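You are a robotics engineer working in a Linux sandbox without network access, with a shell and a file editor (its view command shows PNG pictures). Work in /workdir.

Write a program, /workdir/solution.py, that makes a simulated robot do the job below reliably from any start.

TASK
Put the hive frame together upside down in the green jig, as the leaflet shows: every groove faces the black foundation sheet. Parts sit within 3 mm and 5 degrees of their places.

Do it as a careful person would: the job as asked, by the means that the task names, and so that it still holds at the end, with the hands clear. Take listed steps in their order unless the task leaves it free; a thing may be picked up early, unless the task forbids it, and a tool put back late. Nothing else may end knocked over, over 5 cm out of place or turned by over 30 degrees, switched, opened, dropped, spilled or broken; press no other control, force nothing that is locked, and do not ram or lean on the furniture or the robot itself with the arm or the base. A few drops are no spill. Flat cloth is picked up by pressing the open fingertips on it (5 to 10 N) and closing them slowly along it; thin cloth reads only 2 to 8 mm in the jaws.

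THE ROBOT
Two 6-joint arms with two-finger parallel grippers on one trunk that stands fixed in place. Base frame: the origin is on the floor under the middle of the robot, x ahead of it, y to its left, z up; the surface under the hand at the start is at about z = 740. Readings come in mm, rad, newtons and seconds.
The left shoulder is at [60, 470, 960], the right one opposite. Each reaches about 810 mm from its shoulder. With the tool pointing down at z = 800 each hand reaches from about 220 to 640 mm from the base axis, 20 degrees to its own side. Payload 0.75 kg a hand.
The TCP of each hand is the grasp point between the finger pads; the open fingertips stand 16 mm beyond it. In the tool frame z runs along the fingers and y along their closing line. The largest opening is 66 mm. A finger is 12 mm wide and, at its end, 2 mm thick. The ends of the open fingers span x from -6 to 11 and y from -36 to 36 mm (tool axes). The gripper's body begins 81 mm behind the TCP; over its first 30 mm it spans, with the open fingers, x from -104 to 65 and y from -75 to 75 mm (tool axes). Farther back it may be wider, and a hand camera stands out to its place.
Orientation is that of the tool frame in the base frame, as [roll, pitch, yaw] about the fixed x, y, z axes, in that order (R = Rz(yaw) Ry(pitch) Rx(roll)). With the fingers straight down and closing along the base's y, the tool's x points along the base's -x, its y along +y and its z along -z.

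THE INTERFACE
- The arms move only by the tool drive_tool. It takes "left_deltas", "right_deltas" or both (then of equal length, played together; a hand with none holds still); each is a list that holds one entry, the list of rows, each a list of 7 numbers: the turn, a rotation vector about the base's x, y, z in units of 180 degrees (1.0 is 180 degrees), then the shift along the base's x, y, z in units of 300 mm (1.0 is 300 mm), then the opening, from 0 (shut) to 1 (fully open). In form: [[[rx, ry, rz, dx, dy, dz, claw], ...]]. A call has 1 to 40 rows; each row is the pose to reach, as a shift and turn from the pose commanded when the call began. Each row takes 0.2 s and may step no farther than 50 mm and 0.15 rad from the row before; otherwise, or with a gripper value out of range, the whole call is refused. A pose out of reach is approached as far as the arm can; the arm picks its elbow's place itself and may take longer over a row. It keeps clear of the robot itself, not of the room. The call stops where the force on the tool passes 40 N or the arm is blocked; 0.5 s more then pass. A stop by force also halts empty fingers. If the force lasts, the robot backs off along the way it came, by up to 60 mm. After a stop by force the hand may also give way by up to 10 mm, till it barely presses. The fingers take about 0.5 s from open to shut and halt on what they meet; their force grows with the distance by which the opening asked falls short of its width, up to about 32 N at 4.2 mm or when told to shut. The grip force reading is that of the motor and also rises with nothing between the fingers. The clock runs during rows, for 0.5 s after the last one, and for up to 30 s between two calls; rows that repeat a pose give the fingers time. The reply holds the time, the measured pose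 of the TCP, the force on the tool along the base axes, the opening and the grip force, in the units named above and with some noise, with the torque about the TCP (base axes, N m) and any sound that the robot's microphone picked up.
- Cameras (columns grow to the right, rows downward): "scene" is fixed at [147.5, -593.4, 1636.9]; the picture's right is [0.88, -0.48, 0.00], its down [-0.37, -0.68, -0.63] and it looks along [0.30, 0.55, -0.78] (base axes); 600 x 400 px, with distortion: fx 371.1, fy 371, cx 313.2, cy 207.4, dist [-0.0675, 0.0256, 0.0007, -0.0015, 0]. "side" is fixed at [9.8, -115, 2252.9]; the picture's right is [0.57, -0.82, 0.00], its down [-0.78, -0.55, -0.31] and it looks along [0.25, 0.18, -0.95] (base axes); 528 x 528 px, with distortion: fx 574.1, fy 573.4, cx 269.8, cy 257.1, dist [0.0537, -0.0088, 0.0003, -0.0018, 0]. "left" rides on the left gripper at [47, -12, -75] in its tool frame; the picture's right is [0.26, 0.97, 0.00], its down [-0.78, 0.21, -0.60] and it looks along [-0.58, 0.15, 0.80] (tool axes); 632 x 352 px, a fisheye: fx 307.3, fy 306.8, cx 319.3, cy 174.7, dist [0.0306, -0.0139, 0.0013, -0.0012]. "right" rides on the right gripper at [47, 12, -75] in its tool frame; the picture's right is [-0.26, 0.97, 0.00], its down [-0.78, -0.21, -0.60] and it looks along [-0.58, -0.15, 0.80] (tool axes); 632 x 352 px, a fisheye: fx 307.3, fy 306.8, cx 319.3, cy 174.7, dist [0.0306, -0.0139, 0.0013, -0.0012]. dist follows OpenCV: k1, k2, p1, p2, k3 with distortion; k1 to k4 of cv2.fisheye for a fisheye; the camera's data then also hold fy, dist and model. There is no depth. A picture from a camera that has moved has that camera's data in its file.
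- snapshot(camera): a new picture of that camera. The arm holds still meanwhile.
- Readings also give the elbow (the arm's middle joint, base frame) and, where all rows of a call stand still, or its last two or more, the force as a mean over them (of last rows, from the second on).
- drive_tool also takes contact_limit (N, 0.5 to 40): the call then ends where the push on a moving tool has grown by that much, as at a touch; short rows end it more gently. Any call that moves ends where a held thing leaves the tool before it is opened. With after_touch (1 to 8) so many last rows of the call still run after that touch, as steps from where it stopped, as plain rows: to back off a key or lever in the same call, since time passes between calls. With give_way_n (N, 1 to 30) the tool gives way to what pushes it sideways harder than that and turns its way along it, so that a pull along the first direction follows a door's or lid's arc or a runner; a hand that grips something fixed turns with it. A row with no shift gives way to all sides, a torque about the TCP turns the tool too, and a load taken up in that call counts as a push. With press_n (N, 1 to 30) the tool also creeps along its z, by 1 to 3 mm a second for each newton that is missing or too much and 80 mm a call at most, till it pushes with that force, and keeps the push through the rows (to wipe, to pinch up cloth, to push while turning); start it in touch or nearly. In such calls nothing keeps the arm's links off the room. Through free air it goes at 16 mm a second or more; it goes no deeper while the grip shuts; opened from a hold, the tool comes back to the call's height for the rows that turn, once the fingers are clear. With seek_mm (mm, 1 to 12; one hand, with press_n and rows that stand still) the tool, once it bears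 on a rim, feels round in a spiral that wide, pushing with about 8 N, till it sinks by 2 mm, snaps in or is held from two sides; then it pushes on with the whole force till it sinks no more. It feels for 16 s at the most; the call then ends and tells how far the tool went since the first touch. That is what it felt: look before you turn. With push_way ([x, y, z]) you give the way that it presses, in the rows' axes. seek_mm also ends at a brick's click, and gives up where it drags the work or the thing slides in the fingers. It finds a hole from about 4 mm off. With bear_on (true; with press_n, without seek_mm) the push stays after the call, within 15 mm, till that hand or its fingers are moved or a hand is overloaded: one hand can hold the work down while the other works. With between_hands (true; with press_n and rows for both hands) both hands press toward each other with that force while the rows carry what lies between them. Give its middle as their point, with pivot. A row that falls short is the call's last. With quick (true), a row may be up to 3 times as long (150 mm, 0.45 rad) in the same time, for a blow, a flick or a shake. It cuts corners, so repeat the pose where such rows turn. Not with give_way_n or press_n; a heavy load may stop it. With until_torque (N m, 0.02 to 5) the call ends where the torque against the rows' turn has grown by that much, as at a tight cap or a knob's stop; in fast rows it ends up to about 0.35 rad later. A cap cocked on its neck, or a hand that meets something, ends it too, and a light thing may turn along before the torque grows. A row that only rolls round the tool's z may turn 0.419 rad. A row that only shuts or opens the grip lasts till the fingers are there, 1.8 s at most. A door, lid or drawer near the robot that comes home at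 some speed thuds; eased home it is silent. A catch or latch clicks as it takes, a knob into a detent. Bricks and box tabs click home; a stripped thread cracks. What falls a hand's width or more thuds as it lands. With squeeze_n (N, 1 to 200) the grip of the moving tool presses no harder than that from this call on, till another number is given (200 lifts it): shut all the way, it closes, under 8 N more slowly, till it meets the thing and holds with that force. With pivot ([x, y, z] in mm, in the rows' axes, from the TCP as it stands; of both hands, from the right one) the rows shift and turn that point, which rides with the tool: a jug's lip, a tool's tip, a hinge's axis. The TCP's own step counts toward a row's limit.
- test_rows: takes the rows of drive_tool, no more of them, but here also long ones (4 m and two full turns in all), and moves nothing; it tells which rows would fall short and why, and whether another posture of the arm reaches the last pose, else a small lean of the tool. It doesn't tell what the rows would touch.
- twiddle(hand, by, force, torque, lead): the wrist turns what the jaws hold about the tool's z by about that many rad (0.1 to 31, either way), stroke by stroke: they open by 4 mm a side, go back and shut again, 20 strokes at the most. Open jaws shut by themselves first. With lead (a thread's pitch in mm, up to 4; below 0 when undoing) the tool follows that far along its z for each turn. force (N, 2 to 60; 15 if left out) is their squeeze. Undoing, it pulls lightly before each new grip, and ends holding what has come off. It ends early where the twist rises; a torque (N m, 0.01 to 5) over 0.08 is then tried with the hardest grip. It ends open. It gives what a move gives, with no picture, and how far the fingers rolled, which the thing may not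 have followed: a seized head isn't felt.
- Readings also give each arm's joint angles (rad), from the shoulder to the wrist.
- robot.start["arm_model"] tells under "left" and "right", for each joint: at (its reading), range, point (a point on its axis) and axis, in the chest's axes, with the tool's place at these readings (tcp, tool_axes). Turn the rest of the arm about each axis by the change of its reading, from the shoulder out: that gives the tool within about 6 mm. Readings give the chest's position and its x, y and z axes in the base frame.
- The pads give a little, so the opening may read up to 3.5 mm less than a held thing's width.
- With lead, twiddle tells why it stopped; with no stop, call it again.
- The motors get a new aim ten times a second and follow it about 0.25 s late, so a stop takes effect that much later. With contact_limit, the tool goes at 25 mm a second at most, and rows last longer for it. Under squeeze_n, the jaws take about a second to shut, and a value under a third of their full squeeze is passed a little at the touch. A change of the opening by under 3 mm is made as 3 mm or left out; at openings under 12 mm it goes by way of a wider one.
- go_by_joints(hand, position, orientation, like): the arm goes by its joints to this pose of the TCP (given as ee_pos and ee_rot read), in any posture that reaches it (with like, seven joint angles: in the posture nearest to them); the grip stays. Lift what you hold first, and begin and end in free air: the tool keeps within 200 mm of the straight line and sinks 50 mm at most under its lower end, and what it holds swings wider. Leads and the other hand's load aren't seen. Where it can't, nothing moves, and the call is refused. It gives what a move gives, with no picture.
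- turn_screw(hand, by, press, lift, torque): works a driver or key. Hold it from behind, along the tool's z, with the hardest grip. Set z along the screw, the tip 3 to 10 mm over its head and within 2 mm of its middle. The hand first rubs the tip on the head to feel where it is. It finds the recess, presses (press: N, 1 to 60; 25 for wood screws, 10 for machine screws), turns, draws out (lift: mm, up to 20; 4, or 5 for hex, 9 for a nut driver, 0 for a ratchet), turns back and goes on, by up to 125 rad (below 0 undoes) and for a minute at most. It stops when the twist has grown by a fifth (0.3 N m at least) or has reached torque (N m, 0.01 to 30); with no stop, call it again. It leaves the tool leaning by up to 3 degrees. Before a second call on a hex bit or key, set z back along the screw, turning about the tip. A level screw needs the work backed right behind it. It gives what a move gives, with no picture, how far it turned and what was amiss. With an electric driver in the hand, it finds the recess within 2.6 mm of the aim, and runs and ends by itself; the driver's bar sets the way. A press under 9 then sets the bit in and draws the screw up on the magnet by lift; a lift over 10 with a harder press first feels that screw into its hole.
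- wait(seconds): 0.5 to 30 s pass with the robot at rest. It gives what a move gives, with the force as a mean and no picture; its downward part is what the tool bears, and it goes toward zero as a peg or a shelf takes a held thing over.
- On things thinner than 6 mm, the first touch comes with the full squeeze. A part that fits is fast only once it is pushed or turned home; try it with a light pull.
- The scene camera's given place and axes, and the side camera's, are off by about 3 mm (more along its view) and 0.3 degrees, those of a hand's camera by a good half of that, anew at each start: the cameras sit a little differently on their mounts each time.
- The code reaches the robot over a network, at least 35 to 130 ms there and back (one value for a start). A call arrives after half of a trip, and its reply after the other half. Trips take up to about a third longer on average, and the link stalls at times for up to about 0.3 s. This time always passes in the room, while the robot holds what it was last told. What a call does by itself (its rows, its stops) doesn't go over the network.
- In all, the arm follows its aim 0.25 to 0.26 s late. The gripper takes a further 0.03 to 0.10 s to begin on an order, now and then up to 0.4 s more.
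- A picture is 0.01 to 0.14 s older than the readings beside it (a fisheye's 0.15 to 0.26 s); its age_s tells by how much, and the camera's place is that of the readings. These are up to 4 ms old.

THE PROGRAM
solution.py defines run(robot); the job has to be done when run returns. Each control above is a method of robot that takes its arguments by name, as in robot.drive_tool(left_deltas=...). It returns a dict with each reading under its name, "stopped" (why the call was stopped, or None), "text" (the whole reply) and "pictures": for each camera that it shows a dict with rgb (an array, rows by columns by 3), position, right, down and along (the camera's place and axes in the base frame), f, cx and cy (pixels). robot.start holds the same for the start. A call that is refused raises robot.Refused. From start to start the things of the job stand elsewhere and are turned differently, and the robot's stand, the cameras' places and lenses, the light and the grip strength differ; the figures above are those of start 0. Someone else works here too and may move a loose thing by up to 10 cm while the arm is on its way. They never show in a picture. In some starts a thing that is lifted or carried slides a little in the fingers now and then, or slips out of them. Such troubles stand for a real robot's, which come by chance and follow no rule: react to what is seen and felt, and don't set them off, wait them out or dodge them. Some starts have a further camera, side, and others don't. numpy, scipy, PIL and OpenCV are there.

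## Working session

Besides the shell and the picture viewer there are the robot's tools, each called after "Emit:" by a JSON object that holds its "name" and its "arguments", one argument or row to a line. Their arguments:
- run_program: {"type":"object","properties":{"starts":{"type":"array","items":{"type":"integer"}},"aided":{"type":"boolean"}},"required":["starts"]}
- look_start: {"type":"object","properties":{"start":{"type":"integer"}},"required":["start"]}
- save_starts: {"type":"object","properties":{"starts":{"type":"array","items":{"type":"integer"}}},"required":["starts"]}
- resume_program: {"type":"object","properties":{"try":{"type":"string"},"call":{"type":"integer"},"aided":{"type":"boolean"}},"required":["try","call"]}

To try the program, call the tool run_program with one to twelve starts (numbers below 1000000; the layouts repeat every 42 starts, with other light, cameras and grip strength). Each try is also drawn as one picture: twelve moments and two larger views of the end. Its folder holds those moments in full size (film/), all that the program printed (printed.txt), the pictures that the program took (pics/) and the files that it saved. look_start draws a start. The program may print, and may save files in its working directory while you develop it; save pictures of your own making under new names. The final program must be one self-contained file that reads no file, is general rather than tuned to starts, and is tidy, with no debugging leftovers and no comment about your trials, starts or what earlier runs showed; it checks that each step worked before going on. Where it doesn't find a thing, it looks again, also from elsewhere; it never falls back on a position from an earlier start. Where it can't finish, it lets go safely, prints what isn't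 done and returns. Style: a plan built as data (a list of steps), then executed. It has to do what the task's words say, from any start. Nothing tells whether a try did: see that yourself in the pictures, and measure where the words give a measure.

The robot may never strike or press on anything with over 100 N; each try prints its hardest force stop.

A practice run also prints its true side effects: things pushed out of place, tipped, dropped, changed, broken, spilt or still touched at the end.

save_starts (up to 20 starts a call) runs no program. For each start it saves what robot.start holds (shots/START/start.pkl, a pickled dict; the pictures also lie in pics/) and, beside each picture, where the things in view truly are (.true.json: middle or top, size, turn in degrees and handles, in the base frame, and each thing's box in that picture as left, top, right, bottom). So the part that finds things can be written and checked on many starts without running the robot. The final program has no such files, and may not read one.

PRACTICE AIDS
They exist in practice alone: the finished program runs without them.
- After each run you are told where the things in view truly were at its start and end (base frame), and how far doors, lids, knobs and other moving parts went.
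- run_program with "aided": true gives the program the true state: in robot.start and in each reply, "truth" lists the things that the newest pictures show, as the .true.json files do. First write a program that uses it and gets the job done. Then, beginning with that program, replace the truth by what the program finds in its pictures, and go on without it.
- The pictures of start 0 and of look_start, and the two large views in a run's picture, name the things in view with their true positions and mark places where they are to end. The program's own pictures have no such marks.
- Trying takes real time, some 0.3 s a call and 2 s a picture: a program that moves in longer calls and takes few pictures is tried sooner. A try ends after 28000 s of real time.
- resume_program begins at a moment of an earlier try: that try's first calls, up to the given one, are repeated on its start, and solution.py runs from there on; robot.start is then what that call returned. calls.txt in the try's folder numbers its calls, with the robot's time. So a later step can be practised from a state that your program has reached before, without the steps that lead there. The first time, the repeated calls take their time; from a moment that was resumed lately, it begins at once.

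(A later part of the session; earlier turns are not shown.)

```bash
cd /workdir && cat src/d_belief.py src/e_plan.py
```

```text
# ---------------------------------------------------------------------------------------------------------------------
# What is known: a Kalman filter over the arms' errors, the cameras' mounts and the things' poses

class Belief:
    """Each frame hangs on a parent (or the room) by a fixed pose and an uncertain twist."""

    WOBBLE = spread(0.003, 0.5)

    def __init__(self, frames):
        names = [(hand, part) for hand in HANDS for part in ("offset", "sag")] + list(HANDS) + list(frames)
        self.slot = {name: slice(6 * k, 6 * k + 6) for k, name in enumerate(names)}
        self.x, self.P = np.zeros(6 * len(names)), np.zeros((6 * len(names),) * 2)
        self.anchor, self.joints = {}, {}
        for hand in HANDS:
            self.loosen((hand, "offset"), np.diag([0.025, 0.025, 0.03, 0.04, 0.04, 0.04]) ** 2)
            self.loosen((hand, "sag"), np.diag([0, 0.005, 0.008, 0.02, 0.02, 0]) ** 2)
            self.reset(hand, np.eye(4), self.WOBBLE)

    def reset(self, name, T, covariance, parent=None):
        slot = self.slot[name]
        self.anchor[name] = (parent, T)
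        self.x[slot] = self.P[slot] = self.P[:, slot] = 0
        self.loosen(name, covariance)

    def loosen(self, name, covariance):
        self.P[self.slot[name], self.slot[name]] += covariance

    def set_joints(self, hand, q):
        """Take new readings; the part of the arm's error that has no model is forgotten as the arm moves."""
        travel = norm(q - self.joints.get(hand, q))
        keep, slot = np.exp(-travel / 0.5), self.slot[hand]
        self.joints[hand] = q
        self.x[slot] *= keep
        self.P[slot] *= keep
        self.P[:, slot] *= keep
        self.loosen(hand, (1 - keep ** 2) * self.WOBBLE)

    def joint_error(self, hand, q):
        return self.x[self.slot[hand, "offset"]] + self.x[self.slot[hand, "sag"]] * gravity_lever(hand, q)

    def true_joints(self, hand):
        return self.joints[hand] + self.joint_error(hand, self.joints[hand])

    def joints_for(self, hand, T):
        """The true joint angles that put the tool at T."""
        return inverse(hand, T @ inv(twist(self.x[self.slot[hand]])))

    def frame(self, name):
        """A frame's pose, and how its twist depends on the state."""
        T, B = np.eye(4), np.zeros((6, len(self.x)))
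        if name is None:
            return T, B
        parent, local = self.anchor[name]
        if name in HANDS:
            q = self.true_joints(name)
            T, J = forward(name, q), jacobian(name, q)
            B[:, self.slot[name, "offset"]], B[:, self.slot[name, "sag"]] = J, J * gravity_lever(name, q)
        else:
            T, B = self.frame(parent)
        local = local @ twist(self.x[self.slot[name]])
        B = adjoint(inv(local)) @ B
        B[:, self.slot[name]] += np.eye(6)
        return T @ local, B

    def pose(self, name):
        return self.frame(name)[0]

    def _between(self, base, name):
        (base_pose, base_B), (T, B) = self.frame(base), self.frame(name)
        T = inv(base_pose) @ T
        return T, B - adjoint(inv(T)) @ base_B

    def relative(self, base, name):
        """The pose of one frame in another, and the covariance of its twist."""
        T, B = self._between(base, name)
        return T, B @ self.P @ B.T

    def doubt(self, base, name, points):
        """Covariances, along the room's axes, of where points of one frame lie relative to another."""
        J = self.pose(name)[:3, :3] @ point_jacobian(points)
        return J @ self.relative(base, name)[1] @ J.transpose(0, 2, 1)

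    def hang(self, name, parent):
        """Let a frame ride on another parent from now on."""
        T, B = self._between(parent, name)
        change = np.eye(len(self.x))
        change[self.slot[name]] = B
        self.P = change @ self.P @ change.T
        self.anchor[name], self.x[self.slot[name]] = (parent, T), 0

    def shift(self, name, change):
        """Move a frame by a known amount, given in its own axes."""
        parent, local = self.anchor[name]
        slot, A = self.slot[name], adjoint(inv(change))
        self.anchor[name] = (parent, local @ twist(self.x[slot]) @ change)
        self.x[slot] = 0
        self.P[slot] = A @ self.P[slot]
        self.P[:, slot] = self.P[:, slot] @ A.T

    def update(self, base, name, measured, information, pull=np.zeros(6), noise=np.zeros((6, 6))):
        """Take in a measurement of one frame's pose in another."""
        before = self.x.copy()
        for _ in range(3):
            T, B = self._between(base, name)
            miss = untwist(inv(measured) @ T) + B @ (before - self.x)
            gain = self.P @ B.T @ np.linalg.inv(np.eye(6) + information @ (B @ self.P @ B.T + noise))
            self.x = before + gain @ (pull - information @ miss)
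        self.P -= gain @ information @ B @ self.P
        self.P = (self.P + self.P.T) / 2


# ---------------------------------------------------------------------------------------------------------------------
# Searching for paths, grasps, hand-overs and views. Joint angles here are true ones, not readings.

JOINT_WEIGHT = np.array([1.0, 1.0, 0.8, 0.4, 0.4, 0.25])
STAND_OFF, LEAD_IN, PATH_GAP = 50.0, 34.0, 18.0
HAND_OVER_COST, DROP_COST, ROLL_COST, SKEW_COST = 1.2, 0.035, 6.0, 0.6
Way = namedtuple("Way", "cost symmetry roll drop")


def travel(a, b):
    return norm((a - b) * JOINT_WEIGHT)


def joint_line(hand, a, b, step):
    """Evenly spaced postures after a up to b, such that the tool moves by about `step` from one to the next."""
    T = forward(hand, np.linspace(a, b, 9))
    moves = untwist(inv(T[:-1]) @ T[1:])
    count = 8 * max(norm(moves[:, 3:]).max(), 260 * norm(moves[:, :3]).max()) / step
    return np.linspace(a, b, int(count) + 2)[1:]


def find_path(hand, start, goal, on_tool, solids, others, rng):
    """Postures to pass on the way to the goal, clear of the solids and the other balls; None if there is no way."""
    def clearance(q):
        balls = arm_balls(hand, q, on_tool)
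        return balls[..., :3], np.minimum(gaps(balls, solids), ball_gaps(balls, others) - 10)

    ends, end_gaps = clearance(np.array([start, goal]))

    def is_free(a, b):
        centres, gap = clearance(joint_line(hand, a, b, 16))
        allowed = (end_gaps[:, None] - 1.5 + 0.2 * norm(centres - ends[:, None])).min(0)
        return (gap >= np.minimum(allowed, PATH_GAP)).all()

    if is_free(start, goal):
        return [goal]
    vias = []
    for T in forward(hand, np.array([start, goal])):
        inward = unit((shoulder(hand) - T[:3, 3]) * [1, 1, 0])
        shifts = [up * UP + back * inward for up in (0, 40, 110, 190) for back in (0, 50, 130)][1:]
        vias += [inverse(hand, pose(shifts) @ T), inverse(hand, T @ lift([-50, -120]))]
    mixed = start + (goal - start) * rng.uniform(0, 1, (40, 6))
    mixed += rng.normal(size=(40, 6)) * [0.3, 0.25, 0.3, 0.3, 0.3, 0.3] + [0, -0.35, 0.1, 0, 0, 0]
    vias = np.vstack(vias + [mixed])
    vias = vias[np.isfinite(strain(vias))]
    nodes = np.vstack([start, goal, vias[clearance(vias)[1].min(1) > 6]])
    lengths, checked = travel(nodes[:, None], nodes) + 0.15, set()
    for _ in range(250):
        distances, before = dijkstra(lengths, indices=1, return_predecessors=True)
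        if not np.isfinite(distances[0]):
            break
        route = [0]
        while route[-1] != 1:
            route.append(before[route[-1]])
        for i, j in zip(route, route[1:]):
            if (i, j) not in checked and not is_free(nodes[i], nodes[j]):
                lengths[i, j] = lengths[j, i] = np.inf
                break
            checked.add((i, j))
        else:
            return list(nodes[route[1:]])
    return None


def stroke_cost(hand, stops, widths, solids):
    """What it costs to pass stacks of tool poses (stop, candidate) with the fingers just open around the widths."""
    q = inverse(hand, stops)
    strains = strain(q)
    cost = (strains.max(0) + strains.mean(0)) / 2
    cost[np.abs(np.diff(q, axis=0)).max((0, 2)) > 0.9] = np.inf
    for width in np.unique(widths):
        on_tool = gripper_balls(width + FINGER_ROOM)
        bulky = np.arange(len(on_tool) + 8) >= len(on_tool) - len(BODY_BALLS)
        tightest = np.full(len(cost), 40.0)
        for stop in q:
            some = np.isfinite(cost) & (widths == width) & (tightest > 0)
            gap = gaps(arm_balls(hand, stop[some], on_tool), solids) - np.where(bulky, 5, 1)
            tightest[some] = np.minimum(tightest[some], gap.min(1))
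        cost += np.where(tightest > 0, np.clip(1 - tightest / 7, 0, 1) ** 2, np.inf)
    return cost


def grasp_stops(tools, rise):
    """Backed off, at the part, and raised with it."""
    return np.stack([tools @ lift(-STAND_OFF), tools @ lift(-0.4 * STAND_OFF), tools]
                    + [lift(rise * share) @ tools for share in (0.25, 0.6, 1)])


def picking_ways(hand, part, T, grasps, rise, solids):
    """For each grasp, the least cost of taking the part from the pose T, and the skew that this needs."""
    shape, skews = SHAPES[part], np.array(KINDS[part].skews)
    costs = np.full((len(skews), len(grasps.cost)), np.inf)
    for k, skew in enumerate(skews):
        least = SKEW_COST * abs(skew) * norm((shape.high - shape.middle)[[Y, Z]])
        some = np.flatnonzero(costs.min(0) > least + 0.3)
        stops = grasp_stops(T @ turned(shape, X, skew) @ grasps.tool[some], rise)
        costs[k, some] = least + stroke_cost(hand, stops, grasps.width[some], solids)
    return costs.min(0), skews[costs.argmin(0)]


def placing_ways(hand, kind, seat, grasps, solids):
    """For each grasp, the cheapest way to seat the part."""
    best = np.full((len(grasps.cost), 4), np.inf)
    for drop, roll, (k, symmetry) in itertools.product(kind.drops, kind.rolls, enumerate(kind.symmetries)):
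        least = DROP_COST * drop + ROLL_COST * abs(roll)
        some = np.flatnonzero(best[:, 0] > least + 0.3)
        tools = lift(drop) @ seat @ pose(R=about(X, roll)) @ symmetry @ grasps.tool[some]
        cost = least + stroke_cost(hand, grasp_stops(tools, kind.gate + LEAD_IN - drop), grasps.width[some], solids)
        better = cost < best[some, 0]
        best[some[better], 0], best[some[better], 1:] = cost[better], (k, roll, drop)
    return Way(*best.T)


def varied_best(grasps, cost, count=70):
    """The cheapest grasps, leaving out those that are much like a cheaper one; the given cost is added to theirs."""
    total = grasps.cost + cost
    order = np.argsort(total)[:np.isfinite(total).sum()]
    tools = grasps.tool[order]
    key = np.round(np.hstack([tools[:, :3, 3] / 18, tools[:, :3, Z] * 2.5, tools[:, :3, X] * 0.7])) + 0.0
    order = order[np.sort(np.unique(key, axis=0, return_index=True)[1])[:count]]
    return Grasps(grasps.tool[order], grasps.width[order], total[order])


def gripper_gap(giver, taker):
    """How near two grippers on one part come while one arrives and the other leaves."""
    balls = [moved(g.tool @ lift([0, -22, -STAND_OFF]), gripper_balls(g.width + FINGER_ROOM)) for g in (giver, taker)]
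    return min(ball_gaps(balls[0], balls[1][0]).min(), ball_gaps(balls[1][1:], balls[0][0]).min())


def find_meeting(hand, giver, taker, shape, now, solids, rng):
    """A pose for the part at which the other hand can take it over, with its cost; None if there is none."""
    count = 2500
    turns = Rotation.random(count, random_state=rng).as_matrix()
    middles = rng.uniform((330, -130, 900), (470, 130, 1100), (count, 3))
    T = pose(middles, turns) @ pose(-shape.middle)
    cost, postures = 0.002 * (middles[:, Z] - 900), []
    for name, grasp in ((hand, giver), (OTHER[hand], taker)):
        tools = T @ grasp.tool
        q = inverse(name, np.stack([tools, tools @ lift(-STAND_OFF)]))
        twisting = np.abs((np.cross(middles - tools[:, :3, 3], UP) * tools[:, :3, Y]).sum(1))
        cost += strain(q).sum(0) + 0.25 * travel(q[0], now[name]) + 0.006 * twisting
        cost[np.abs(q[0] - q[1]).max(1) > 0.7] = np.inf
        postures.append((name, q, gripper_balls(FULL_OPENING)))
    for k in np.argsort(cost)[:min(25, np.isfinite(cost).sum())]:
        a, b = (arm_balls(name, q[:, k], on_tool) for name, q, on_tool in postures)
        part = moved(T[k], part_balls(shape))
        apart = min(ball_gaps(a[:, -8:], b).min(), ball_gaps(b[:, -8:], a).min())
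        if apart > 20 and min(gaps(balls, solids).min() for balls in (a, b, part)) > 25:
            return cost[k], T[k]
    return None


def find_hand_over(hand, givers, takers, shape, now, solids, rng):
    """The cheapest (cost, giver, taker, pose of the part) among the grasps of this hand and of the other."""
    facing = givers.tool[:, :3, Z] @ takers.tool[:, :3, Z].T
    costs = givers.cost[:, None] + takers.cost + HAND_OVER_COST + 0.8 * np.maximum(facing, 0)
    best, meetings = (np.inf, None, None, None), 0
    for i, j in zip(*np.unravel_index(np.argsort(costs, axis=None)[:2500], costs.shape)):
        if costs[i, j] > best[0] - 0.2 or meetings == 14:
            break
        giver, taker = pick_out(givers, i), pick_out(takers, j)
        gap = gripper_gap(giver, taker)
        cost = costs[i, j] + 0.05 * max(0, 26 - gap)
        if gap > 12 and cost < best[0] - 0.1:
            meetings += 1
            meeting = find_meeting(hand, giver, taker, shape, now, solids, rng)
            if meeting and cost + 0.3 * meeting[0] < best[0]:
                best = (cost + 0.3 * meeting[0], giver, taker, meeting[1])
    return best


def part_balls(shape):
    points = shape.grid(24)
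    return np.column_stack([points, np.full(len(points), 2.0)])


Sight = namedtuple("Sight", "points doubts distance facing", defaults=((120, 280), None))


def doubts_after(sight, eyes, seen):
    """The covariances of the sight's points after a picture from each of the eyes."""
    lines = sight.points - eyes[:, None]
    across = np.eye(3) - unit(lines)[..., None] * unit(lines)[..., None, :]
    sharpness = seen / (0.1 + 0.0014 * norm(lines)) ** 2
    return np.linalg.inv(np.linalg.inv(sight.doubts + 1e-3 * np.eye(3)) + across * sharpness[..., None, None])


def doubt_size(doubts):
    """Root mean square deviation; height counts less."""
    return np.sqrt((np.diagonal(doubts, axis1=-2, axis2=-1) @ [1, 1, 0.25]).mean(-1))


def rank_views(hand, lens, mount, sight, now, solids, blockers, keep_off, rng):
    """Postures, best first, from which the hand's camera sees the sight's points, with the doubts left after each."""
    count, on_tool = 5000, gripper_balls(FULL_OPENING)
    fingers = moved(inv(mount), finger_balls(FULL_OPENING))
    aims = lens.rays(rng.uniform(lens.size * [0.3, 0.15], lens.size * [0.7, 0.8], (400, 2)))
    aims = aims[~behind_balls(aims * 200, fingers, 9)]
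    aims = aims[rng.integers(len(aims), size=count)]
    targets = sight.points[rng.integers(len(sight.points), size=count)]
    targets += rng.integers(2, size=(count, 1)) * (sight.points.mean(0) - targets)
    back = unit(rng.normal(size=(count, 3)))
    back[:, Z] = np.abs(back[:, Z]) + 0.2
    eyes = targets + unit(back) * rng.uniform(*sight.distance, (count, 1))
    turns = frame_along(-back, rng.normal(size=(count, 3))) @ frame_along(aims, [1, 0, 0]).transpose(0, 2, 1)
    q = np.vstack([now, inverse(hand, pose(eyes, turns) @ inv(mount))])
    q = q[np.isfinite(strain(q))]
    cameras = forward(hand, q) @ mount
    eyes, local = cameras[:, :3, 3], apply(inv(cameras), sight.points)
    seen = lens.shows(lens.project(local), 25) & (local[..., Z] > 20) & ~behind_balls(local, fingers, 6)
    seen &= ~behind_balls(local, moved(inv(cameras), blockers), 4)
    seen &= ~behind_boxes(eyes, sight.points, [solid for solid in solids if solid is not UNSEEN])
    if sight.facing is not None:
        seen &= np.abs(unit(sight.points - eyes[:, None]) @ sight.facing) > 0.55
    after = doubts_after(sight, eyes, seen)
    cost = np.log(doubt_size(after)) + view_effort(q, now) + np.where(seen.any(1), 0, np.inf)
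    order = np.argsort(cost)[:min(400, np.isfinite(cost).sum())]
    order = order[gaps(arm_balls(hand, q[order], on_tool), solids).min(1) > 22]
    unlike = []
    for k in order:
        if len(unlike) < 12 and (norm(eyes[unlike] - eyes[k]) > 45).all():
            if ball_gaps(arm_balls(hand, q[k], on_tool), keep_off).min() > 32:
                unlike.append(k)
    return list(zip(q[unlike], after[unlike]))


def view_effort(q, now):
    return 0.08 * travel(q, now) + 0.1 * strain(q)
```

```bash
cd /workdir && cat src/f_robot.py
```

```text
# ---------------------------------------------------------------------------------------------------------------------
# Driving the soft arms

CREEP_STEP, CREEP_ROW, CREEP_GAIN = 6.0, 1.6, 0.4


class Arm:
    """Turns wanted joint readings into rows, leading each joint by its sag and by the play that its friction leaves."""

    PLAY = np.array([0.0028, 0.014, 0.0065, 0.002, 0.002, 0.002])
    SAG = np.array([0, 0.013, 0.009, 0.02, 0.02, 0])
    SOFT = 0.3

    def __init__(self, hand):
        self.hand = hand
        self.command, self.in_step = None, False
        self.asked = self.opening = FULL_OPENING

    def resting(self, q):
        return q - self.SAG * gravity_lever(self.hand, q)

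    def commands(self, now, path):
        """The commands for a path of readings; each joint's play is taken up before it has to move."""
        path = np.vstack([now, path, path[-1]])
        index = np.arange(len(path))
        going = path[np.minimum(index + 5, index[-1])] - path[np.maximum(index - 6, 0)]
        return self.resting(path) + self.PLAY * np.tanh(going / (self.SOFT * self.PLAY))

    def calls(self, commands):
        """The rows for the commands, call by call."""
        commands, steps = np.maximum(commands, [-9, -9, STRAIGHT_ELBOW + 0.12, -9, -9, -9]), []
        for a, b in zip([self.command, *commands], commands):
            steps += list(joint_line(self.hand, a, b, 37))
        for first in range(0, len(steps), 40):
            origin, T = forward(self.hand, self.command), forward(self.hand, np.array(steps[first:first + 40]))
            turns = Rotation.from_matrix(T[:, :3, :3] @ origin[:3, :3].T).as_rotvec() / np.pi
            rows = np.column_stack([turns, (T - origin)[:, :3, 3] / 300, np.full(len(T), self.asked / FULL_OPENING)])
            self.command = steps[first:first + 40][-1]
            yield rows.tolist()


def tool_reading(reply, hand):
    return pose(reply[hand + "_ee_pos"], Rotation.from_euler("xyz", reply[hand + "_ee_rot"]).as_matrix())


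class Cell:
    """The robot with what it knows of its work place: moving, looking and gripping."""

    def __init__(self, robot):
        self.robot, self.rng = robot, np.random.default_rng(0)
        pictures = robot.start["pictures"]
        self.fixed_cameras = [name for name in pictures if name not in HANDS]
        self.belief = Belief(list(SHAPES) + [(name, "camera") for name in pictures])
        self.arms = {hand: Arm(hand) for hand in HANDS}
        self.lenses = {name: Lens(data) for name, data in pictures.items()}
        self.mounts, self.greys = {}, {}
        self.known, self.placed, self.held, self.grooves = [], [], {}, {}
        self.surveyed, self.reserved = False, {}
        self.read(robot.start)
        for name, data in pictures.items():
            if name in HANDS:
                self.mounts[name] = inv(tool_reading(robot.start, name)) @ camera_pose(data)
                self.belief.reset((name, "camera"), self.mounts[name], spread(0.003, (1.2, 1.2, 1.8)), name)
            else:
                self.belief.reset((name, "camera"), camera_pose(data), spread(0.005, (3, 3, 6)))

    def read(self, reply):
        for hand, arm in self.arms.items():
            self.belief.set_joints(hand, inverse(hand, tool_reading(reply, hand)))
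            arm.opening = reply[hand + "_opening"]

    # The model of the room

    def solids(self, *left_out):
        things = [(self.belief.pose(name), SHAPES[name].boxes) for name in self.known if name not in left_out]
        return [FURNITURE] + things + ([] if self.surveyed else [UNSEEN])

    def balls(self, hand):
        return arm_balls(hand, self.belief.true_joints(hand), gripper_balls(self.arms[hand].opening))

    def load(self, hand):
        """The balls of the gripper and of what it holds."""
        balls = gripper_balls(max(self.arms[hand].opening, self.arms[hand].asked))
        if hand not in self.held:
            return balls
        return np.vstack([balls, moved(self.in_hand(hand), part_balls(SHAPES[self.held[hand]]))])

    def in_hand(self, hand):
        return self.belief.relative(hand, self.held[hand])[0]

    # Moving

    def order(self, control, **arguments):
        try:
            return getattr(self.robot, control)(**arguments)
        except self.robot.Refused as refusal:
            for arm in self.arms.values():
                arm.in_step = False
            raise Setback(f"{control} was refused: {refusal}") from None

    def drive(self, hand, commands):
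        """Send commands; False if the arm was stopped on the way."""
        arm, arrived = self.arms[hand], True
        for rows in arm.calls(commands):
            reply = self.order("drive_tool", **{hand + "_deltas": [rows]})
            self.read(reply)
            if reply["stopped"] or "out of reach" in reply["text"]:
                arm.command, arm.in_step, arrived = self.belief.joints[hand], False, False
                break
        for holder, part in list(self.held.items()):
            if self.arms[holder].opening < 0.3 * KINDS[part].grasps.width.min():
                del self.held[holder]
                self.forget(part)
                raise Setback(f"the {part} left the {holder} hand")
        return arrived

    def follow(self, hand, path):
        """Pass true joint angles; False if the arm was stopped on the way."""
        readings = path - self.belief.joint_error(hand, np.array(path))
        return self.drive(hand, self.arms[hand].commands(self.belief.joints[hand], readings))

    def get_in_step(self, hand):
        """Make the commanded pose a known one."""
        arm = self.arms[hand]
        if not arm.in_step:
            q = self.belief.joints[hand]
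            arm.command = arm.resting(q)
            T = forward(hand, arm.command)
            self.read(self.order("go_by_joints", hand=hand, position=T[:3, 3].tolist(), like=np.insert(q, 2, 0).tolist(),
                                 orientation=Rotation.from_matrix(T[:3, :3]).as_euler("xyz").tolist()))
            arm.in_step = True

    def path_to(self, hand, goal):
        return find_path(hand, self.belief.true_joints(hand), goal, self.load(hand), self.solids(self.held.get(hand)),
                         self.balls(OTHER[hand]), self.rng)

    def pass_through(self, hand, corners):
        self.get_in_step(hand)
        path = [self.belief.true_joints(hand)]
        for corner in corners:
            path += [*joint_line(hand, path[-1], corner, 26 if hand in self.held else 34), corner]
        if not self.follow(hand, path[1:]):
            raise Setback(f"the {hand} arm was stopped")

    def go(self, hand, goal):
        """Go round all things to a posture; an idle other arm makes way."""
        other = OTHER[hand]
        crowded = ball_gaps(arm_balls(hand, goal, self.load(hand)), self.balls(other)).min() < 45
        if crowded and other not in self.held:
            self.park(other)
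        corners = self.path_to(hand, goal)
        if corners is None and other not in self.held:
            self.park(other)
            corners = self.path_to(hand, goal)
        if corners is None:
            raise Setback(f"no way for the {hand} arm")
        self.pass_through(hand, corners)

    def park(self, hand):
        goal = np.array([0.35, -0.2, 1.6, 0.0, 1.4, 0.0])
        corners = self.path_to(hand, goal)
        if corners is None:
            raise Setback(f"no way back for the {hand} arm")
        self.pass_through(hand, corners)

    def straight(self, hand, T, step):
        """The postures that move the tool straight to T."""
        start = self.belief.pose(hand)
        change = untwist(inv(start) @ T)
        count = int(max(norm(change[3:]), 200 * norm(change[:3])) / step) + 1
        path = self.belief.joints_for(hand, start @ twist(np.outer(np.arange(1, count + 1) / count, change)))
        if np.abs(np.diff(np.vstack([self.belief.true_joints(hand), path]), axis=0)).max() > 0.6:
            raise Setback(f"the {hand} arm can't move straight there")
        return path

    def slide(self, hand, T):
        if not self.follow(hand, self.straight(hand, T, 8)):
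            raise Setback(f"the {hand} arm was stopped")

    def creep(self, hand, T, onward, point=np.zeros(3), push=3.0):
        """Go onward to T in short, slow steps that keep a point of the tool in line. False if held up.

        What the point falls short of one step is added to the next, up to `push` mm.
        """
        def miss(goal):
            return ((goal - self.belief.pose(hand)) @ np.r_[point, 1])[:3]

        aside, along, stalls = np.zeros(3), 0.0, 0
        for _ in range(70):
            ahead = miss(T) @ onward
            if ahead < 1.0 or stalls == 3:
                break
            step = min(ahead, CREEP_STEP)
            goal = pose((step - ahead) * onward) @ T
            if not self.follow(hand, self.straight(hand, pose(aside + along * onward) @ goal, CREEP_ROW)):
                return False
            short = miss(goal) @ onward
            aside = aside + CREEP_GAIN * (miss(goal) - short * onward)
            aside, along = aside - shrunk(aside, 3), np.clip(along + CREEP_GAIN * short, -2, push)
            stalls = stalls + 1 if step - short < 0.6 else 0
        return ahead < 1.0

    def stir(self, hand):
        """Ease off upward with two small level circles."""
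        angles = np.linspace(0, 4 * np.pi, 25)
        shifts = about(Z, angles)[..., X] * 4 * np.sin(angles / 4)[:, None] + np.linspace(0, 5 * UP, 25)
        self.drive(hand, inverse(hand, pose(shifts) @ forward(hand, self.arms[hand].command)))

    def set_opening(self, hand, opening):
        arm = self.arms[hand]
        if opening != arm.asked:
            arm.asked = min(opening, FULL_OPENING)
            self.drive(hand, [arm.command] * 4)

    # Looking

    def snap(self, camera):
        data = self.order("snapshot", camera=camera)["pictures"][camera]
        if camera in HANDS:
            self.belief.set_joints(camera, inverse(camera, camera_pose(data) @ inv(self.mounts[camera])))
        return self.develop(camera, data)

    def develop(self, camera, data):
        picture = Picture(data, self.belief.pose((camera, "camera")), self.blockers(self.belief, camera),
                          self.greys.get(camera))
        self.greys[camera] = picture.grey
        return picture

    def blockers(self, belief, camera):
        """The balls of the arms in a camera's frame."""
        balls = [moved(belief.pose(hand), finger_balls(self.arms[hand].opening)) if hand == camera
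                 else self.balls(hand) for hand in HANDS]
        return moved(inv(belief.pose((camera, "camera"))), np.vstack(balls))

    def scene(self, belief, camera, left_out):
        to_camera = inv(belief.pose((camera, "camera")))
        return [(SHAPES[name], to_camera @ belief.pose(name)) for name in self.known if name != left_out]

    def slack(self, name, turn, shift):
        """A covariance for how a thing may have slid: between the pads if it is held, else on what it stands on."""
        for hand, part in self.held.items():
            if part == name:
                return spread(turn * np.array([0.15, 1, 0.15]), shift * np.array([1, 0.05, 1]), inv(self.in_hand(hand)))
        level = pose(SHAPES[name].middle, self.belief.pose(name)[:3, :3].T)
        return spread(turn * np.array([0.3, 0.3, 1]), shift * np.array([1, 1, 0.3 if name in self.placed else 0.1]), level)

    def slacks(self, name):
        """Ever wider allowances for a thing having moved since it was last seen."""
        sizes = [(0.04, 3), (0.15, 10), (0.35, 18)]
        count = 3 if name in self.held.values() else 0 if name == "jig" else 1 if name in self.placed else 2
        return [self.slack(name, *size) for size in sizes[:count]]

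    def measure(self, camera, picture, name):
        """Fit one thing to a picture. True if it is there, False if it is not, None if the picture doesn't tell."""
        eye, others = (camera, "camera"), self.scene(self.belief, camera, name)
        guess, covariance = self.belief.relative(eye, name)
        edge_on, best, fits = SHAPES[name].is_edge_on(guess), None, []
        for doubt, slack in enumerate([0] + ([] if edge_on else self.slacks(name))):
            fit = fit_shape(picture, SHAPES[name], guess, covariance + slack, others, self.rng)
            if fit is None:
                break
            fits.append(fit)
            merit = fit.matched - 0.07 * doubt - (0.15 if doubt and fit.seen < 25 else 0)
            if merit > 0.5 and fit.filled > 0.7 and surprise(fit, guess, covariance + slack) < 30:
                if best is None or merit > best[0]:
                    best = (merit, fit, slack)
                if best[0] > 0.72:
                    break
        if best is None:
            return False if fits and fits[0].seen > 60 and fits[0].matched < (0.2 if edge_on else 0.35) else None
        _, fit, slack = best
        self.belief.loosen(name, slack)
        self.belief.update(eye, name, fit.pose, fit.information, fit.pull, fit.noise)
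        if name in KINDS and KINDS[name].groove and name not in self.placed and fit.matched > 0.65:
            self.weigh_groove(name, groove_evidence(picture, SHAPES[name], KINDS[name].groove, fit.pose, others))
        return True

    def weigh_groove(self, name, evidence):
        """Turn the part over in the model when most pictures have its groove on the other face."""
        self.grooves[name] = self.grooves.get(name, 0) + evidence
        if self.grooves[name] < 0:
            self.belief.shift(name, turned(SHAPES[name], KINDS[name].groove.along))
            self.grooves[name] *= -1

    def look(self, camera, names, picture=None):
        picture = picture or self.snap(camera)
        names = [name for name in dict.fromkeys(["jig", *names]) if name in self.known and name != self.held.get(camera)]
        return {name: self.measure(camera, picture, name) for name in names}

    def foresee(self, hand, q, names):
        """The belief as it should be after a picture of some things from the posture q."""
        belief, eye = copy.deepcopy(self.belief), (hand, "camera")
        belief.set_joints(hand, q - belief.joint_error(hand, q))
        view = View(self.lenses[hand], self.blockers(belief, hand))
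        for name in names:
            T = belief.relative(eye, name)[0]
            edges = outline(view, SHAPES[name], T, self.scene(belief, hand, name))
            if not too_few(edges):
                downward = unit(belief.pose(eye)[:3, 3] - apply(belief.pose(name), edges.points))[:, Z]
                weight = np.where(edges.crease, 0.1, 0.5) * np.clip(downward / 0.55, 0.4, 1) ** 2
                weight[(edges.colour == PALE) & (edges.against == WHITE)] *= 0.3
                information, _ = edge_information(view.lens, T, edges, weight, 0 * weight)
                belief.update(eye, name, T, information, noise=fit_noise(T, edges))
        return belief

    def viewpoints(self, hand, sight):
        self.set_opening(hand, FULL_OPENING)
        other = self.balls(OTHER[hand])
        keep_off = np.vstack([other, self.reserved.get(OTHER[hand], other)])
        return rank_views(hand, self.lenses[hand], self.belief.relative(hand, (hand, "camera"))[0], sight,
                          self.belief.true_joints(hand), self.solids(), other, keep_off, self.rng)

    def try_to_go(self, hand, q):
        if travel(q, self.belief.true_joints(hand)) > 0:
            corners = self.path_to(hand, q)
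            if corners is None:
                return False
            self.pass_through(hand, corners)
        return True

    def aim(self, hand, sight, names, doubts, worth=np.inf):
        """Put the camera where a picture of some things leaves the least doubts(belief). With `worth`, it has to be
        a new place that leaves less than that."""
        now, options = self.belief.true_joints(hand), []
        for q, _ in self.viewpoints(hand, sight):
            left = doubt_size(doubts(self.foresee(hand, q, names)))
            if worth == np.inf or (left < worth and travel(q, now) > 0.15):
                options.append((np.log(left) + view_effort(q, now), q))
        return any(self.try_to_go(hand, q) for _, q in sorted(options, key=lambda option: option[0])[:4])

    def add(self, name, T, turn, shift):
        """Take a thing as standing at about T; turn and shift are deviations along the room's axes."""
        self.belief.reset(name, T, spread(turn, shift, pose(SHAPES[name].middle, T[:3, :3].T)))
        self.grooves.pop(name, None)
        if name not in self.known:
            self.known.append(name)

    def forget(self, name):
        if name in self.known:
            self.known.remove(name)

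    # Gripping

    def grip(self, hand, part, width, skew):
        """Shut the fingers on a part; the pads centre and align it. False if they don't find it."""
        self.set_opening(hand, 0)
        if not max(width - 4, 0.3 * width) < self.arms[hand].opening < width + 2.5:
            return False
        self.belief.shift(part, turned(SHAPES[part], X, skew))
        self.belief.hang(part, hand)
        self.belief.loosen(part, spread(0.2 * abs(skew), 10 * abs(skew)))
        T, middle = self.belief.relative(hand, part)[0], SHAPES[part].middle
        self.belief.loosen(part, spread((0.04, 0.015, 0.04), (0.7, 3, 0.7), inv(T)))
        normal = T[:3, np.abs(T[Y, :3]).argmax()]
        T = twist(np.r_[np.cross(normal * np.sign(normal[Y]), [0, 1, 0]), 0, 0, 0]) @ T
        T[Y, 3] -= apply(T, [middle])[0, Y]
        to_tool = adjoint(T)
        self.belief.update(hand, part, T, to_tool.T @ np.diag([1, 0, 1, 0, 0, 0] / np.float64(0.012 ** 2)
                                                              + [0, 0, 0, 0, 1 / 0.4 ** 2, 0]) @ to_tool)
        self.held = {hand: part}
        return True
```

```bash
cd /workdir && cat src/g_job.py
```

```text
# ---------------------------------------------------------------------------------------------------------------------
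# The job

END_SIDES = {"end bar A": 1, "end bar B": -1}
AREAS = {"middle": box((500, 620), (-160, -50, 60, 170), (TABLE_Z,)),
         "right": box((380, 520, 660), (-480, -380, -280, -170), (TABLE_Z,)),
         "left": box((380, 520, 660), (160, 270, 380, 490), (TABLE_Z + 50,))}
ANY_YAW = np.radians(np.arange(0, 360, 5))
YAWS = {"jig": ANY_YAW[:36], "leaflet": np.radians(np.arange(-130, -50, 2.5))}


class Job(Cell):
    """The steps of the assembly."""

    def __init__(self, robot):
        super().__init__(robot)
        self.taken = set()

    # Finding things

    def sweep(self, hand, area, count):
        """Pictures of an area from well above it, each with its camera's pose."""
        views, doubts = [], np.tile(400 * np.eye(3), (len(area), 1, 1))
        for _ in range(count):
            for q, after in self.viewpoints(hand, Sight(area, doubts, (330, 460)))[:5]:
                if self.try_to_go(hand, q):
                    doubts, picture = after, self.snap(hand)
                    self.look(hand, [], picture)
                    views.append((picture, self.belief.pose((hand, "camera"))))
                    break
        return views

    def fixed_views(self):
        return [(self.snap(camera), self.belief.pose((camera, "camera"))) for camera in self.fixed_cameras]

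    def search(self, views, members, yaws=ANY_YAW, count=1):
        known = [(SHAPES[name], self.belief.pose(name)) for name in self.known if name not in members]
        return search_table(views, [(SHAPES[name], T) for name, T in members.items()], known, yaws, count)

    def find_group(self, group, views):
        members = {name: T for name, T in GROUPS[group].items() if name not in self.taken}
        score, T = self.search(views, members, YAWS.get(group, ANY_YAW))[0]
        if score < 0.27:
            return False
        for name, local in members.items():
            tilt = 0.015 if name in (*END_BARS, "sheet", "leaflet") else 0.002
            self.add(name, T @ local, (tilt, tilt, 0.06), (15, 15, 0.3) if group in YAWS else (6, 6, 0.4))
        return True

    def find_jig(self):
        """Find the jig, and from it the first estimate of each arm's errors."""
        for _ in range(4):
            self.forget("jig")
            views = {}
            for hand in HANDS:
                self.get_in_step(hand)
                views.update(zip([hand], self.sweep(hand, AREAS["middle"], 1)))
            views = {**dict(zip(self.fixed_cameras, self.fixed_views())), **views}
            if self.find_group("jig", list(views.values())):
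                seen = {camera: self.look(camera, [], picture)["jig"] for camera, (picture, _) in views.items()}
                if all(seen.get(hand) for hand in HANDS):
                    return
        raise Setback("the jig was not found")

    def survey(self):
        """Find the rest and the rack with their parts, and the leaflet."""
        missing = ["leaflet", "rest", "rack"]
        views = []
        for _ in range(3):
            for hand in HANDS:
                views += self.sweep(hand, AREAS["middle"], 1) + self.sweep(hand, AREAS[hand], 2)
            fixed = self.fixed_views()
            views += fixed
            missing = [group for group in missing if not self.find_group(group, views)]
            if not missing:
                for camera, (picture, _) in zip(self.fixed_cameras, fixed):
                    self.look(camera, ["leaflet"], picture)
                self.surveyed = True
                return
        raise Setback("not found: " + ", ".join(missing))

    def company(self, part):
        """The things to fit along with a part: those in the jig, and those that it came with."""
        group = next(names for names in GROUPS.values() if part in names)
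        return ["jig", *self.placed, part] + [name for name in group if part not in self.taken and name not in self.taken]

    def key_points(self, part):
        shape = SHAPES[part]
        reach = 0.85 * (shape.high - shape.middle)
        return np.unique(shape.middle + box(*((-r, r) if r > 50 else (0,) for r in reach)), axis=0)

    def inspect(self, hand, part):
        """Look at a part until its place and the side of its groove are clear. False if it is not there."""
        groove, points, seen = KINDS[part].groove, self.key_points(part), False

        def doubts(belief):
            return belief.doubt(hand, part, points)

        for count in range(4):
            T = self.belief.pose(part)
            unsure = groove is not None and self.grooves.get(part, 0) < 0.7
            if seen and not unsure and doubt_size(doubts(self.belief)) < 3:
                break
            sight = Sight(apply(T, points), doubts(self.belief) + np.eye(3), (150, 300),
                          T[:3, :3] @ groove.facing if unsure else None)
            if self.aim(hand, sight, [part], doubts, 1e3 if count else np.inf):
                there = self.look(hand, self.company(part))[part]
                if there is False and not seen:
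                    return False
                seen = seen or there
        return bool(seen)

    def nearer_hand(self, part):
        return min(HANDS, key=lambda hand: norm(self.belief.pose(part)[:3, 3] - shoulder(hand)))

    def locate(self, part):
        if part not in self.known or not self.inspect(self.nearer_hand(part), part):
            self.rediscover(part)

    def rediscover(self, part):
        """Search for a part that is not where it was: with the things that it came with, else lying on the table."""
        group = next(group for group, names in GROUPS.items() if part in names)
        hand, last = self.nearer_hand(part), self.belief.pose(part)[:3, 3] * [1, 1, 0] + TABLE_Z * UP
        self.forget(part)
        self.park(OTHER[hand])
        views = self.sweep(hand, last + box((-140, 0, 140), (-140, 0, 140), (20,)), 3) + self.fixed_views()
        if part not in self.taken and self.find_group(group, views) and self.inspect(self.nearer_hand(part), part):
            return
        self.forget(part)
        self.taken.add(part)
        places = [(score, T @ lying) for lying in lying_poses(SHAPES[part])
                  for score, T in self.search(views, {part: lying}, count=2)]
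        for score, T in sorted(places, key=lambda place: -place[0])[:4]:
            if score > 0.25:
                self.add(part, T, (0.03, 0.03, 0.06), (6, 6, 3))
                if self.inspect(self.nearer_hand(part), part):
                    return
                self.forget(part)
        raise Setback(f"the {part} was not found")

    # Where the parts belong

    def seat(self, part, height=0.0):
        """The pose for a part at a height over its seat, in line with what it has to enter."""
        jig = self.belief.pose("jig")
        if part == "top bar":
            return jig @ lift(height)
        if part in END_BARS:
            side = END_SIDES[part]
            necks = apply(self.belief.relative("jig", "top bar")[0], [(-SLOT_X, 0, 0), (SLOT_X, 0, 0)])
            return jig @ pose((side * SLOT_X, necks[(side * necks[:, X]).argmax(), Y], height), about(Z, -side * np.pi / 2))
        z = NOTCH_Z if part == "bottom bar" else min(SHEET_Z + height, NOTCH_Z)
        left, right = (apply(self.belief.relative("jig", name)[0], [(0, 0, z)])[0] for name in END_BARS)
        turn = about(Z, np.arctan2(*(left - right)[[Y, X]]))
        return jig @ pose((*(left + right)[:2] / 2, height + (NOTCH_Z if part == "bottom bar" else SHEET_Z)), turn)

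    def mates(self, part):
        """What the part has to enter."""
        return ["jig"] if part == "top bar" else ["top bar"] if part in END_BARS else list(END_BARS)

    def offset_from(self, part, T):
        """How far the part's middle is off the pose T, along the room's axes, and by what angle it is turned."""
        middle, actual = [SHAPES[part].middle], self.belief.pose(part)
        turn = min(norm(untwist(inv(T @ symmetry) @ actual)[:3]) for symmetry in KINDS[part].symmetries)
        return (apply(actual, middle) - apply(T, middle))[0], turn

    def is_seated(self, part):
        shift, turn = self.offset_from(part, self.seat(part))
        return norm(shift) < 2.5 and turn < 0.07

    # Choosing grasps

    def rise(self, part):
        """How far a part has to be lifted to come clear."""
        balls, solids = moved(self.belief.pose(part), part_balls(SHAPES[part])), self.solids(part)
        return next((h for h in range(40, 170, 10) if gaps(moved(lift(h), balls), solids).min() > 14), 170)

    def postures(self):
        return {hand: self.belief.true_joints(hand) for hand in HANDS}

    def picking(self, hand, part, grasps):
        return picking_ways(hand, part, self.belief.pose(part), grasps, self.rise(part), self.solids(part))

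    def placing(self, hand, part, grasps):
        return placing_ways(hand, KINDS[part], self.seat(part), grasps, self.solids(part))

    def choose_grasp(self, part):
        """The hand and grasp with which the part gets home most easily, be it by way of the other hand."""
        grasps, solids = KINDS[part].grasps, self.solids(part)
        picking = {hand: self.picking(hand, part, grasps)[0] for hand in HANDS}
        placing = {hand: self.placing(hand, part, grasps).cost for hand in HANDS}
        options = []
        for hand in HANDS:
            for onward in (placing[hand], 20):
                total = grasps.cost + picking[hand] + onward
                options.append((total.min(), hand, pick_out(grasps, total.argmin())))
        for hand in HANDS:
            givers, takers = varied_best(grasps, picking[hand]), varied_best(grasps, placing[OTHER[hand]])
            least = givers.cost.min(initial=np.inf) + takers.cost.min(initial=np.inf) + HAND_OVER_COST
            if least < min(option[0] for option in options):
                cost, giver, _, _ = find_hand_over(hand, givers, takers, SHAPES[part], self.postures(), solids, self.rng)
                options.append((cost, hand, giver))
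        cost, hand, grasp = min(options, key=lambda option: option[0])
        if not np.isfinite(cost):
            raise Setback(f"the {part} can't be gripped where it is")
        return hand, grasp

    def own_grasp(self, hand):
        return Grasps(inv(self.in_hand(hand))[None], np.array([self.arms[hand].opening + 0.6]), np.zeros(1))

    def choose_hand_over(self, hand, part, direct_cost):
        """The other hand's grasp and the pose at which to pass the part, if that is better than the direct way."""
        if direct_cost < HAND_OVER_COST + 0.5:
            return None
        grasps, own = KINDS[part].grasps, self.own_grasp(hand)
        setting = (SHAPES[part], self.postures(), self.solids(part), self.rng)
        takers = varied_best(grasps, self.placing(OTHER[hand], part, grasps).cost, 200)
        cost, _, taker, T = find_hand_over(hand, own, takers, *setting)
        if not np.isfinite(min(cost, direct_cost)):
            finals = varied_best(grasps, self.placing(hand, part, grasps).cost, 4)
            middles = varied_best(grasps, self.rng.uniform(0, 1, len(grasps.cost)), 200)
            passable = [any(gripper_gap(pick_out(middles, i), pick_out(finals, j)) > 16 for j in range(len(finals.cost)))
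                        for i in range(len(middles.cost))]
            cost, _, taker, T = find_hand_over(hand, own, pick_out(middles, np.array(passable)), *setting)
        return (taker, T) if cost < direct_cost - 0.5 else None

    # Handling a part

    def close_in(self, hand, part, grasp, skew=0):
        """Bring the fingers round a part and shut them."""
        def tool(back):
            return self.belief.pose(part) @ turned(SHAPES[part], X, skew) @ grasp.tool @ lift(-back)

        self.set_opening(hand, FULL_OPENING)
        self.go(hand, self.belief.joints_for(hand, tool(STAND_OFF)))
        expected = tool(0)
        if self.look(hand, self.company(part))[part] is False or norm((tool(0) - expected)[:3, 3]) > 15:
            raise Setback(f"the {part} is not where it was")
        self.set_opening(hand, grasp.width + FINGER_ROOM)
        if not (self.creep(hand, tool(0), tool(0)[:3, Z]) and self.grip(hand, part, grasp.width, skew)):
            self.let_go(hand, grasp.width)
            raise Setback(f"the {hand} hand missed the {part}")

    def let_go(self, hand, width):
        self.set_opening(hand, width + FINGER_ROOM)
        self.slide(hand, self.belief.pose(hand) @ lift(-STAND_OFF))

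    def pick(self, part):
        hand, grasp = self.choose_grasp(part)
        rise, neighbours = self.rise(part), [name for name in self.company(part)[1:] if name in self.known]
        self.close_in(hand, part, grasp, self.picking(hand, part, pick_out(grasp, None))[1][0])
        self.taken.add(part)
        self.slide(hand, lift(rise) @ self.belief.pose(hand))
        for name in neighbours:
            self.belief.loosen(name, self.slack(name, 0.01, 0.3 if name in self.placed else 2))
        self.look(hand, neighbours)

    def hand_over(self, hand, part, taker, T):
        other, width = OTHER[hand], self.own_grasp(hand).width[0]
        self.go(hand, self.belief.joints_for(hand, T @ inv(self.in_hand(hand))))
        self.belief.loosen(part, self.slack(part, 0.04, 2))
        if not self.inspect(other, part):
            raise Setback(f"the {part} was not seen in the {hand} hand")
        if gripper_gap(pick_out(self.own_grasp(hand), 0), taker) < 7:
            raise Setback(f"the {part} has slid too far in the {hand} hand")
        self.close_in(other, part, taker)
        self.let_go(hand, width)

    def watch(self, hand, part, accuracy, looks):
        """Let the hand look, from where it tells most, at the part's tips and at what they have to enter."""
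        tips, names, seen = KINDS[part].tips, self.company(part), False

        def doubts(belief):
            return np.array([min((belief.doubt(mate, part, tip[None])[0] for mate in self.mates(part)), key=np.trace)
                             for tip in tips])

        for count in range(looks):
            now = doubts(self.belief)
            if seen and doubt_size(now) < accuracy:
                break
            points = apply(self.belief.pose(part), tips)
            sight = Sight(np.vstack([points + 15 * UP, points - 25 * UP]), np.vstack([now, now]))
            if self.aim(hand, sight, names, doubts, 0.9 * doubt_size(now) if seen else 1e3 if count else np.inf):
                seen = self.look(hand, names)[part] or seen
            elif seen:
                break
        return seen

    def carrying(self, hand, part, way, height):
        """The tool's pose that holds the part at a height over its seat."""
        return self.seat(part, height) @ pose(R=about(X, way.roll)) @ inv(self.in_hand(hand))

    def descend(self, hand, part, way, height, push=3.0):
        tips = apply(self.in_hand(hand), KINDS[part].tips)
        return self.creep(hand, self.carrying(hand, part, way, height), -UP, tips.mean(0), push)

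    def height(self, part):
        tips = KINDS[part].tips
        return (apply(self.belief.pose(part), tips) - apply(self.seat(part), tips))[:, Z].max()

    def lower(self, hand, part, way):
        """Line the part up under the eyes of both hands and lower it, stirring where it catches. False if it won't go."""
        kind = KINDS[part]
        self.descend(hand, part, way, kind.gate + 9)
        self.belief.loosen(part, self.slack(part, 0.003, 0.2))
        for camera in (hand, OTHER[hand]):
            self.look(camera, self.company(part))
        for push in (3, 5, 8):
            arrived = self.descend(hand, part, way, way.drop, push)
            self.belief.loosen(part, self.slack(part, 0.015, 1))
            self.jostle()
            self.look(hand, self.company(part))
            self.watch(OTHER[hand], part, 1.0, 2)
            if self.height(part) < max(way.drop + 4.5, kind.caught if push > 3 or arrived else 0):
                return True
            if not arrived:
                self.stir(hand)
        return False

    def jostle(self):
        """Allow for the parts in the jig having been nudged."""
        for name in self.placed:
            turn, shift = ((0.001, 0.001, 0.003), 0.3) if name == "top bar" else (0.01, 0.3)
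            self.belief.loosen(name, spread(turn, shift))

    def put(self, hand, part, way):
        kind, other = KINDS[part], OTHER[hand]
        self.belief.shift(part, kind.symmetries[int(way.symmetry)])
        stops = grasp_stops(self.carrying(hand, part, way, 0), kind.gate + LEAD_IN)
        self.reserved = {hand: arm_balls(hand, inverse(hand, stops), self.load(hand)).reshape(-1, 4)}
        if ball_gaps(self.balls(other), self.reserved[hand]).min() < 30:
            self.park(other)
        self.go(hand, self.belief.joints_for(hand, self.carrying(hand, part, way, kind.gate + LEAD_IN)))
        self.belief.loosen(part, self.slack(part, 0.04, 2))
        self.look(hand, self.company(part))
        if not self.watch(other, part, 0.45, 4):
            raise Setback(f"the {part} was not seen in the {hand} hand")
        way = pick_out(placing_ways(hand, kind._replace(symmetries=[np.eye(4)]), self.seat(part), self.own_grasp(hand),
                                    self.solids(part)), 0)
        if not np.isfinite(way.cost):
            raise Setback(f"the {part} has slid too far in the {hand} hand")
        if not self.lower(hand, part, way):
            self.slide(hand, self.carrying(hand, part, way, kind.gate + LEAD_IN))
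            raise Setback(f"the {part} did not go in")
        fall, width = max(self.height(part), 0), self.release(hand)
        self.belief.shift(part, inv(self.belief.pose(part)) @ self.seat(part))
        self.belief.loosen(part, spread(0.02 + 0.0005 * fall, (1.5, 1.5, 2 + 0.5 * fall)))
        self.let_go(hand, width)
        self.reserved = {}
        self.jostle()
        self.look(hand, self.company(part))
        if not self.watch(other, part, 0.5, 3):
            raise Setback(f"the {part} was not seen in its seat")

    def release(self, hand):
        """Take the part as no longer riding on the hand; gives the width of the grip."""
        width = self.own_grasp(hand).width[0]
        self.belief.hang(self.held.pop(hand), None)
        return width

    def set_down(self, hand):
        """Lay what the hand holds on a free spot of the table, as flat as the grip allows."""
        part, own, count = self.held[hand], self.own_grasp(hand), 3000
        shape, solids = SHAPES[part], self.solids(part)
        lying = np.array([T @ turned(shape, axis) for T in lying_poses(shape) for axis in (X, Y, Z)])
        tilts = self.rng.normal(size=(count, 3)) * self.rng.choice([0, 0.1, 0.3, 0.6], (count, 1)) * [1, 1, 0]
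        spots = self.rng.uniform((290, -420, 0), (520, 420, 0), (count, 3))
        T = (pose(spots, about(Z, self.rng.uniform(0, 2 * np.pi, count)) @ Rotation.from_rotvec(tilts).as_matrix())
             @ lying[self.rng.integers(len(lying), size=count)])
        T = lift(TABLE_Z + 1 - apply(T, shape.grid(1e3))[..., Z].min(1)) @ T
        cost = stroke_cost(hand, grasp_stops(T @ own.tool, STAND_OFF), np.repeat(own.width, count), solids)
        cost += 0.1 * apply(T, [shape.middle])[:, 0, Z]
        cost += 0.1 * (40 - gaps(moved(lift(40) @ T, part_balls(shape)), solids).min(1))
        cost += 0.2 * (40 - gaps(moved(T, part_balls(shape)), solids[1:]).min(1))
        if not np.isfinite(cost.min()):
            raise Setback(f"there is no room to lay down the {part}")
        tool = T[cost.argmin()] @ own.tool[0]
        self.go(hand, self.belief.joints_for(hand, lift(STAND_OFF) @ tool))
        self.creep(hand, tool, -UP)
        self.let_go(hand, self.release(hand))
        self.belief.loosen(part, spread(0.1, 5))

    def bring(self, part):
        """Get the part from wherever it is into its seat."""
        if not self.held:
            self.locate(part)
            if self.is_seated(part):
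                return
            self.pick(part)
        for _ in range(3):
            hand, = self.held
            way = pick_out(self.placing(hand, part, self.own_grasp(hand)), 0)
            passing = self.choose_hand_over(hand, part, way.cost)
            if passing:
                self.hand_over(hand, part, *passing)
            elif np.isfinite(way.cost):
                self.put(hand, part, way)
                return
        if part != "sheet":
            self.set_down(*self.held)
        raise Setback(f"no hand can take the {part} to its seat")

    def fit(self, part):
        for _ in range(6):
            try:
                self.bring(part)
                if self.is_seated(part):
                    self.placed.append(part)
                    return
            except Setback as setback:
                print(f"{part}: {setback}")
                self.reserved = {}
        raise Setback(f"the {part} is not in its seat")

    def check(self):
        """Make sure that no part has left its seat while the others went in."""
        for part in self.placed:
            if not (any(self.watch(hand, part, 2.0, 2) for hand in HANDS) and self.is_seated(part)):
                raise Setback(f"the {part} was not seen in its seat")

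    def stand_back(self):
        for hand in HANDS:
            self.park(hand)

    def give_up(self):
        """Lay down what is held and take the hands away, as far as that works."""
        self.reserved = {}
        for step, hand in [(self.set_down, hand) for hand in self.held] + [(self.park, hand) for hand in HANDS]:
            try:
                step(hand)
            except Setback as setback:
                print(f"While giving up: {setback}")


PLAN = [
    ("find the jig", Job.find_jig),
    ("find the parts", Job.survey),
    ("lay in the top bar", Job.fit, "top bar"),
    ("stand the left end bar on it", Job.fit, "end bar A"),
    ("stand the right end bar on it", Job.fit, "end bar B"),
    ("slide in the sheet", Job.fit, "sheet"),
    ("set the bottom bar on top", Job.fit, "bottom bar"),
    ("check the frame", Job.check),
    ("take the hands away", Job.stand_back),
]


def run(robot):
    job = Job(robot)
    for number, (_, step, *arguments) in enumerate(PLAN):
        try:
            step(job, *arguments)
        except Setback as reason:
            job.give_up()
            print(f"Stopped: {reason}. Not done: {'; '.join(title for title, *_ in PLAN[number:])}.")
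            return
    print("The frame is together.")
```

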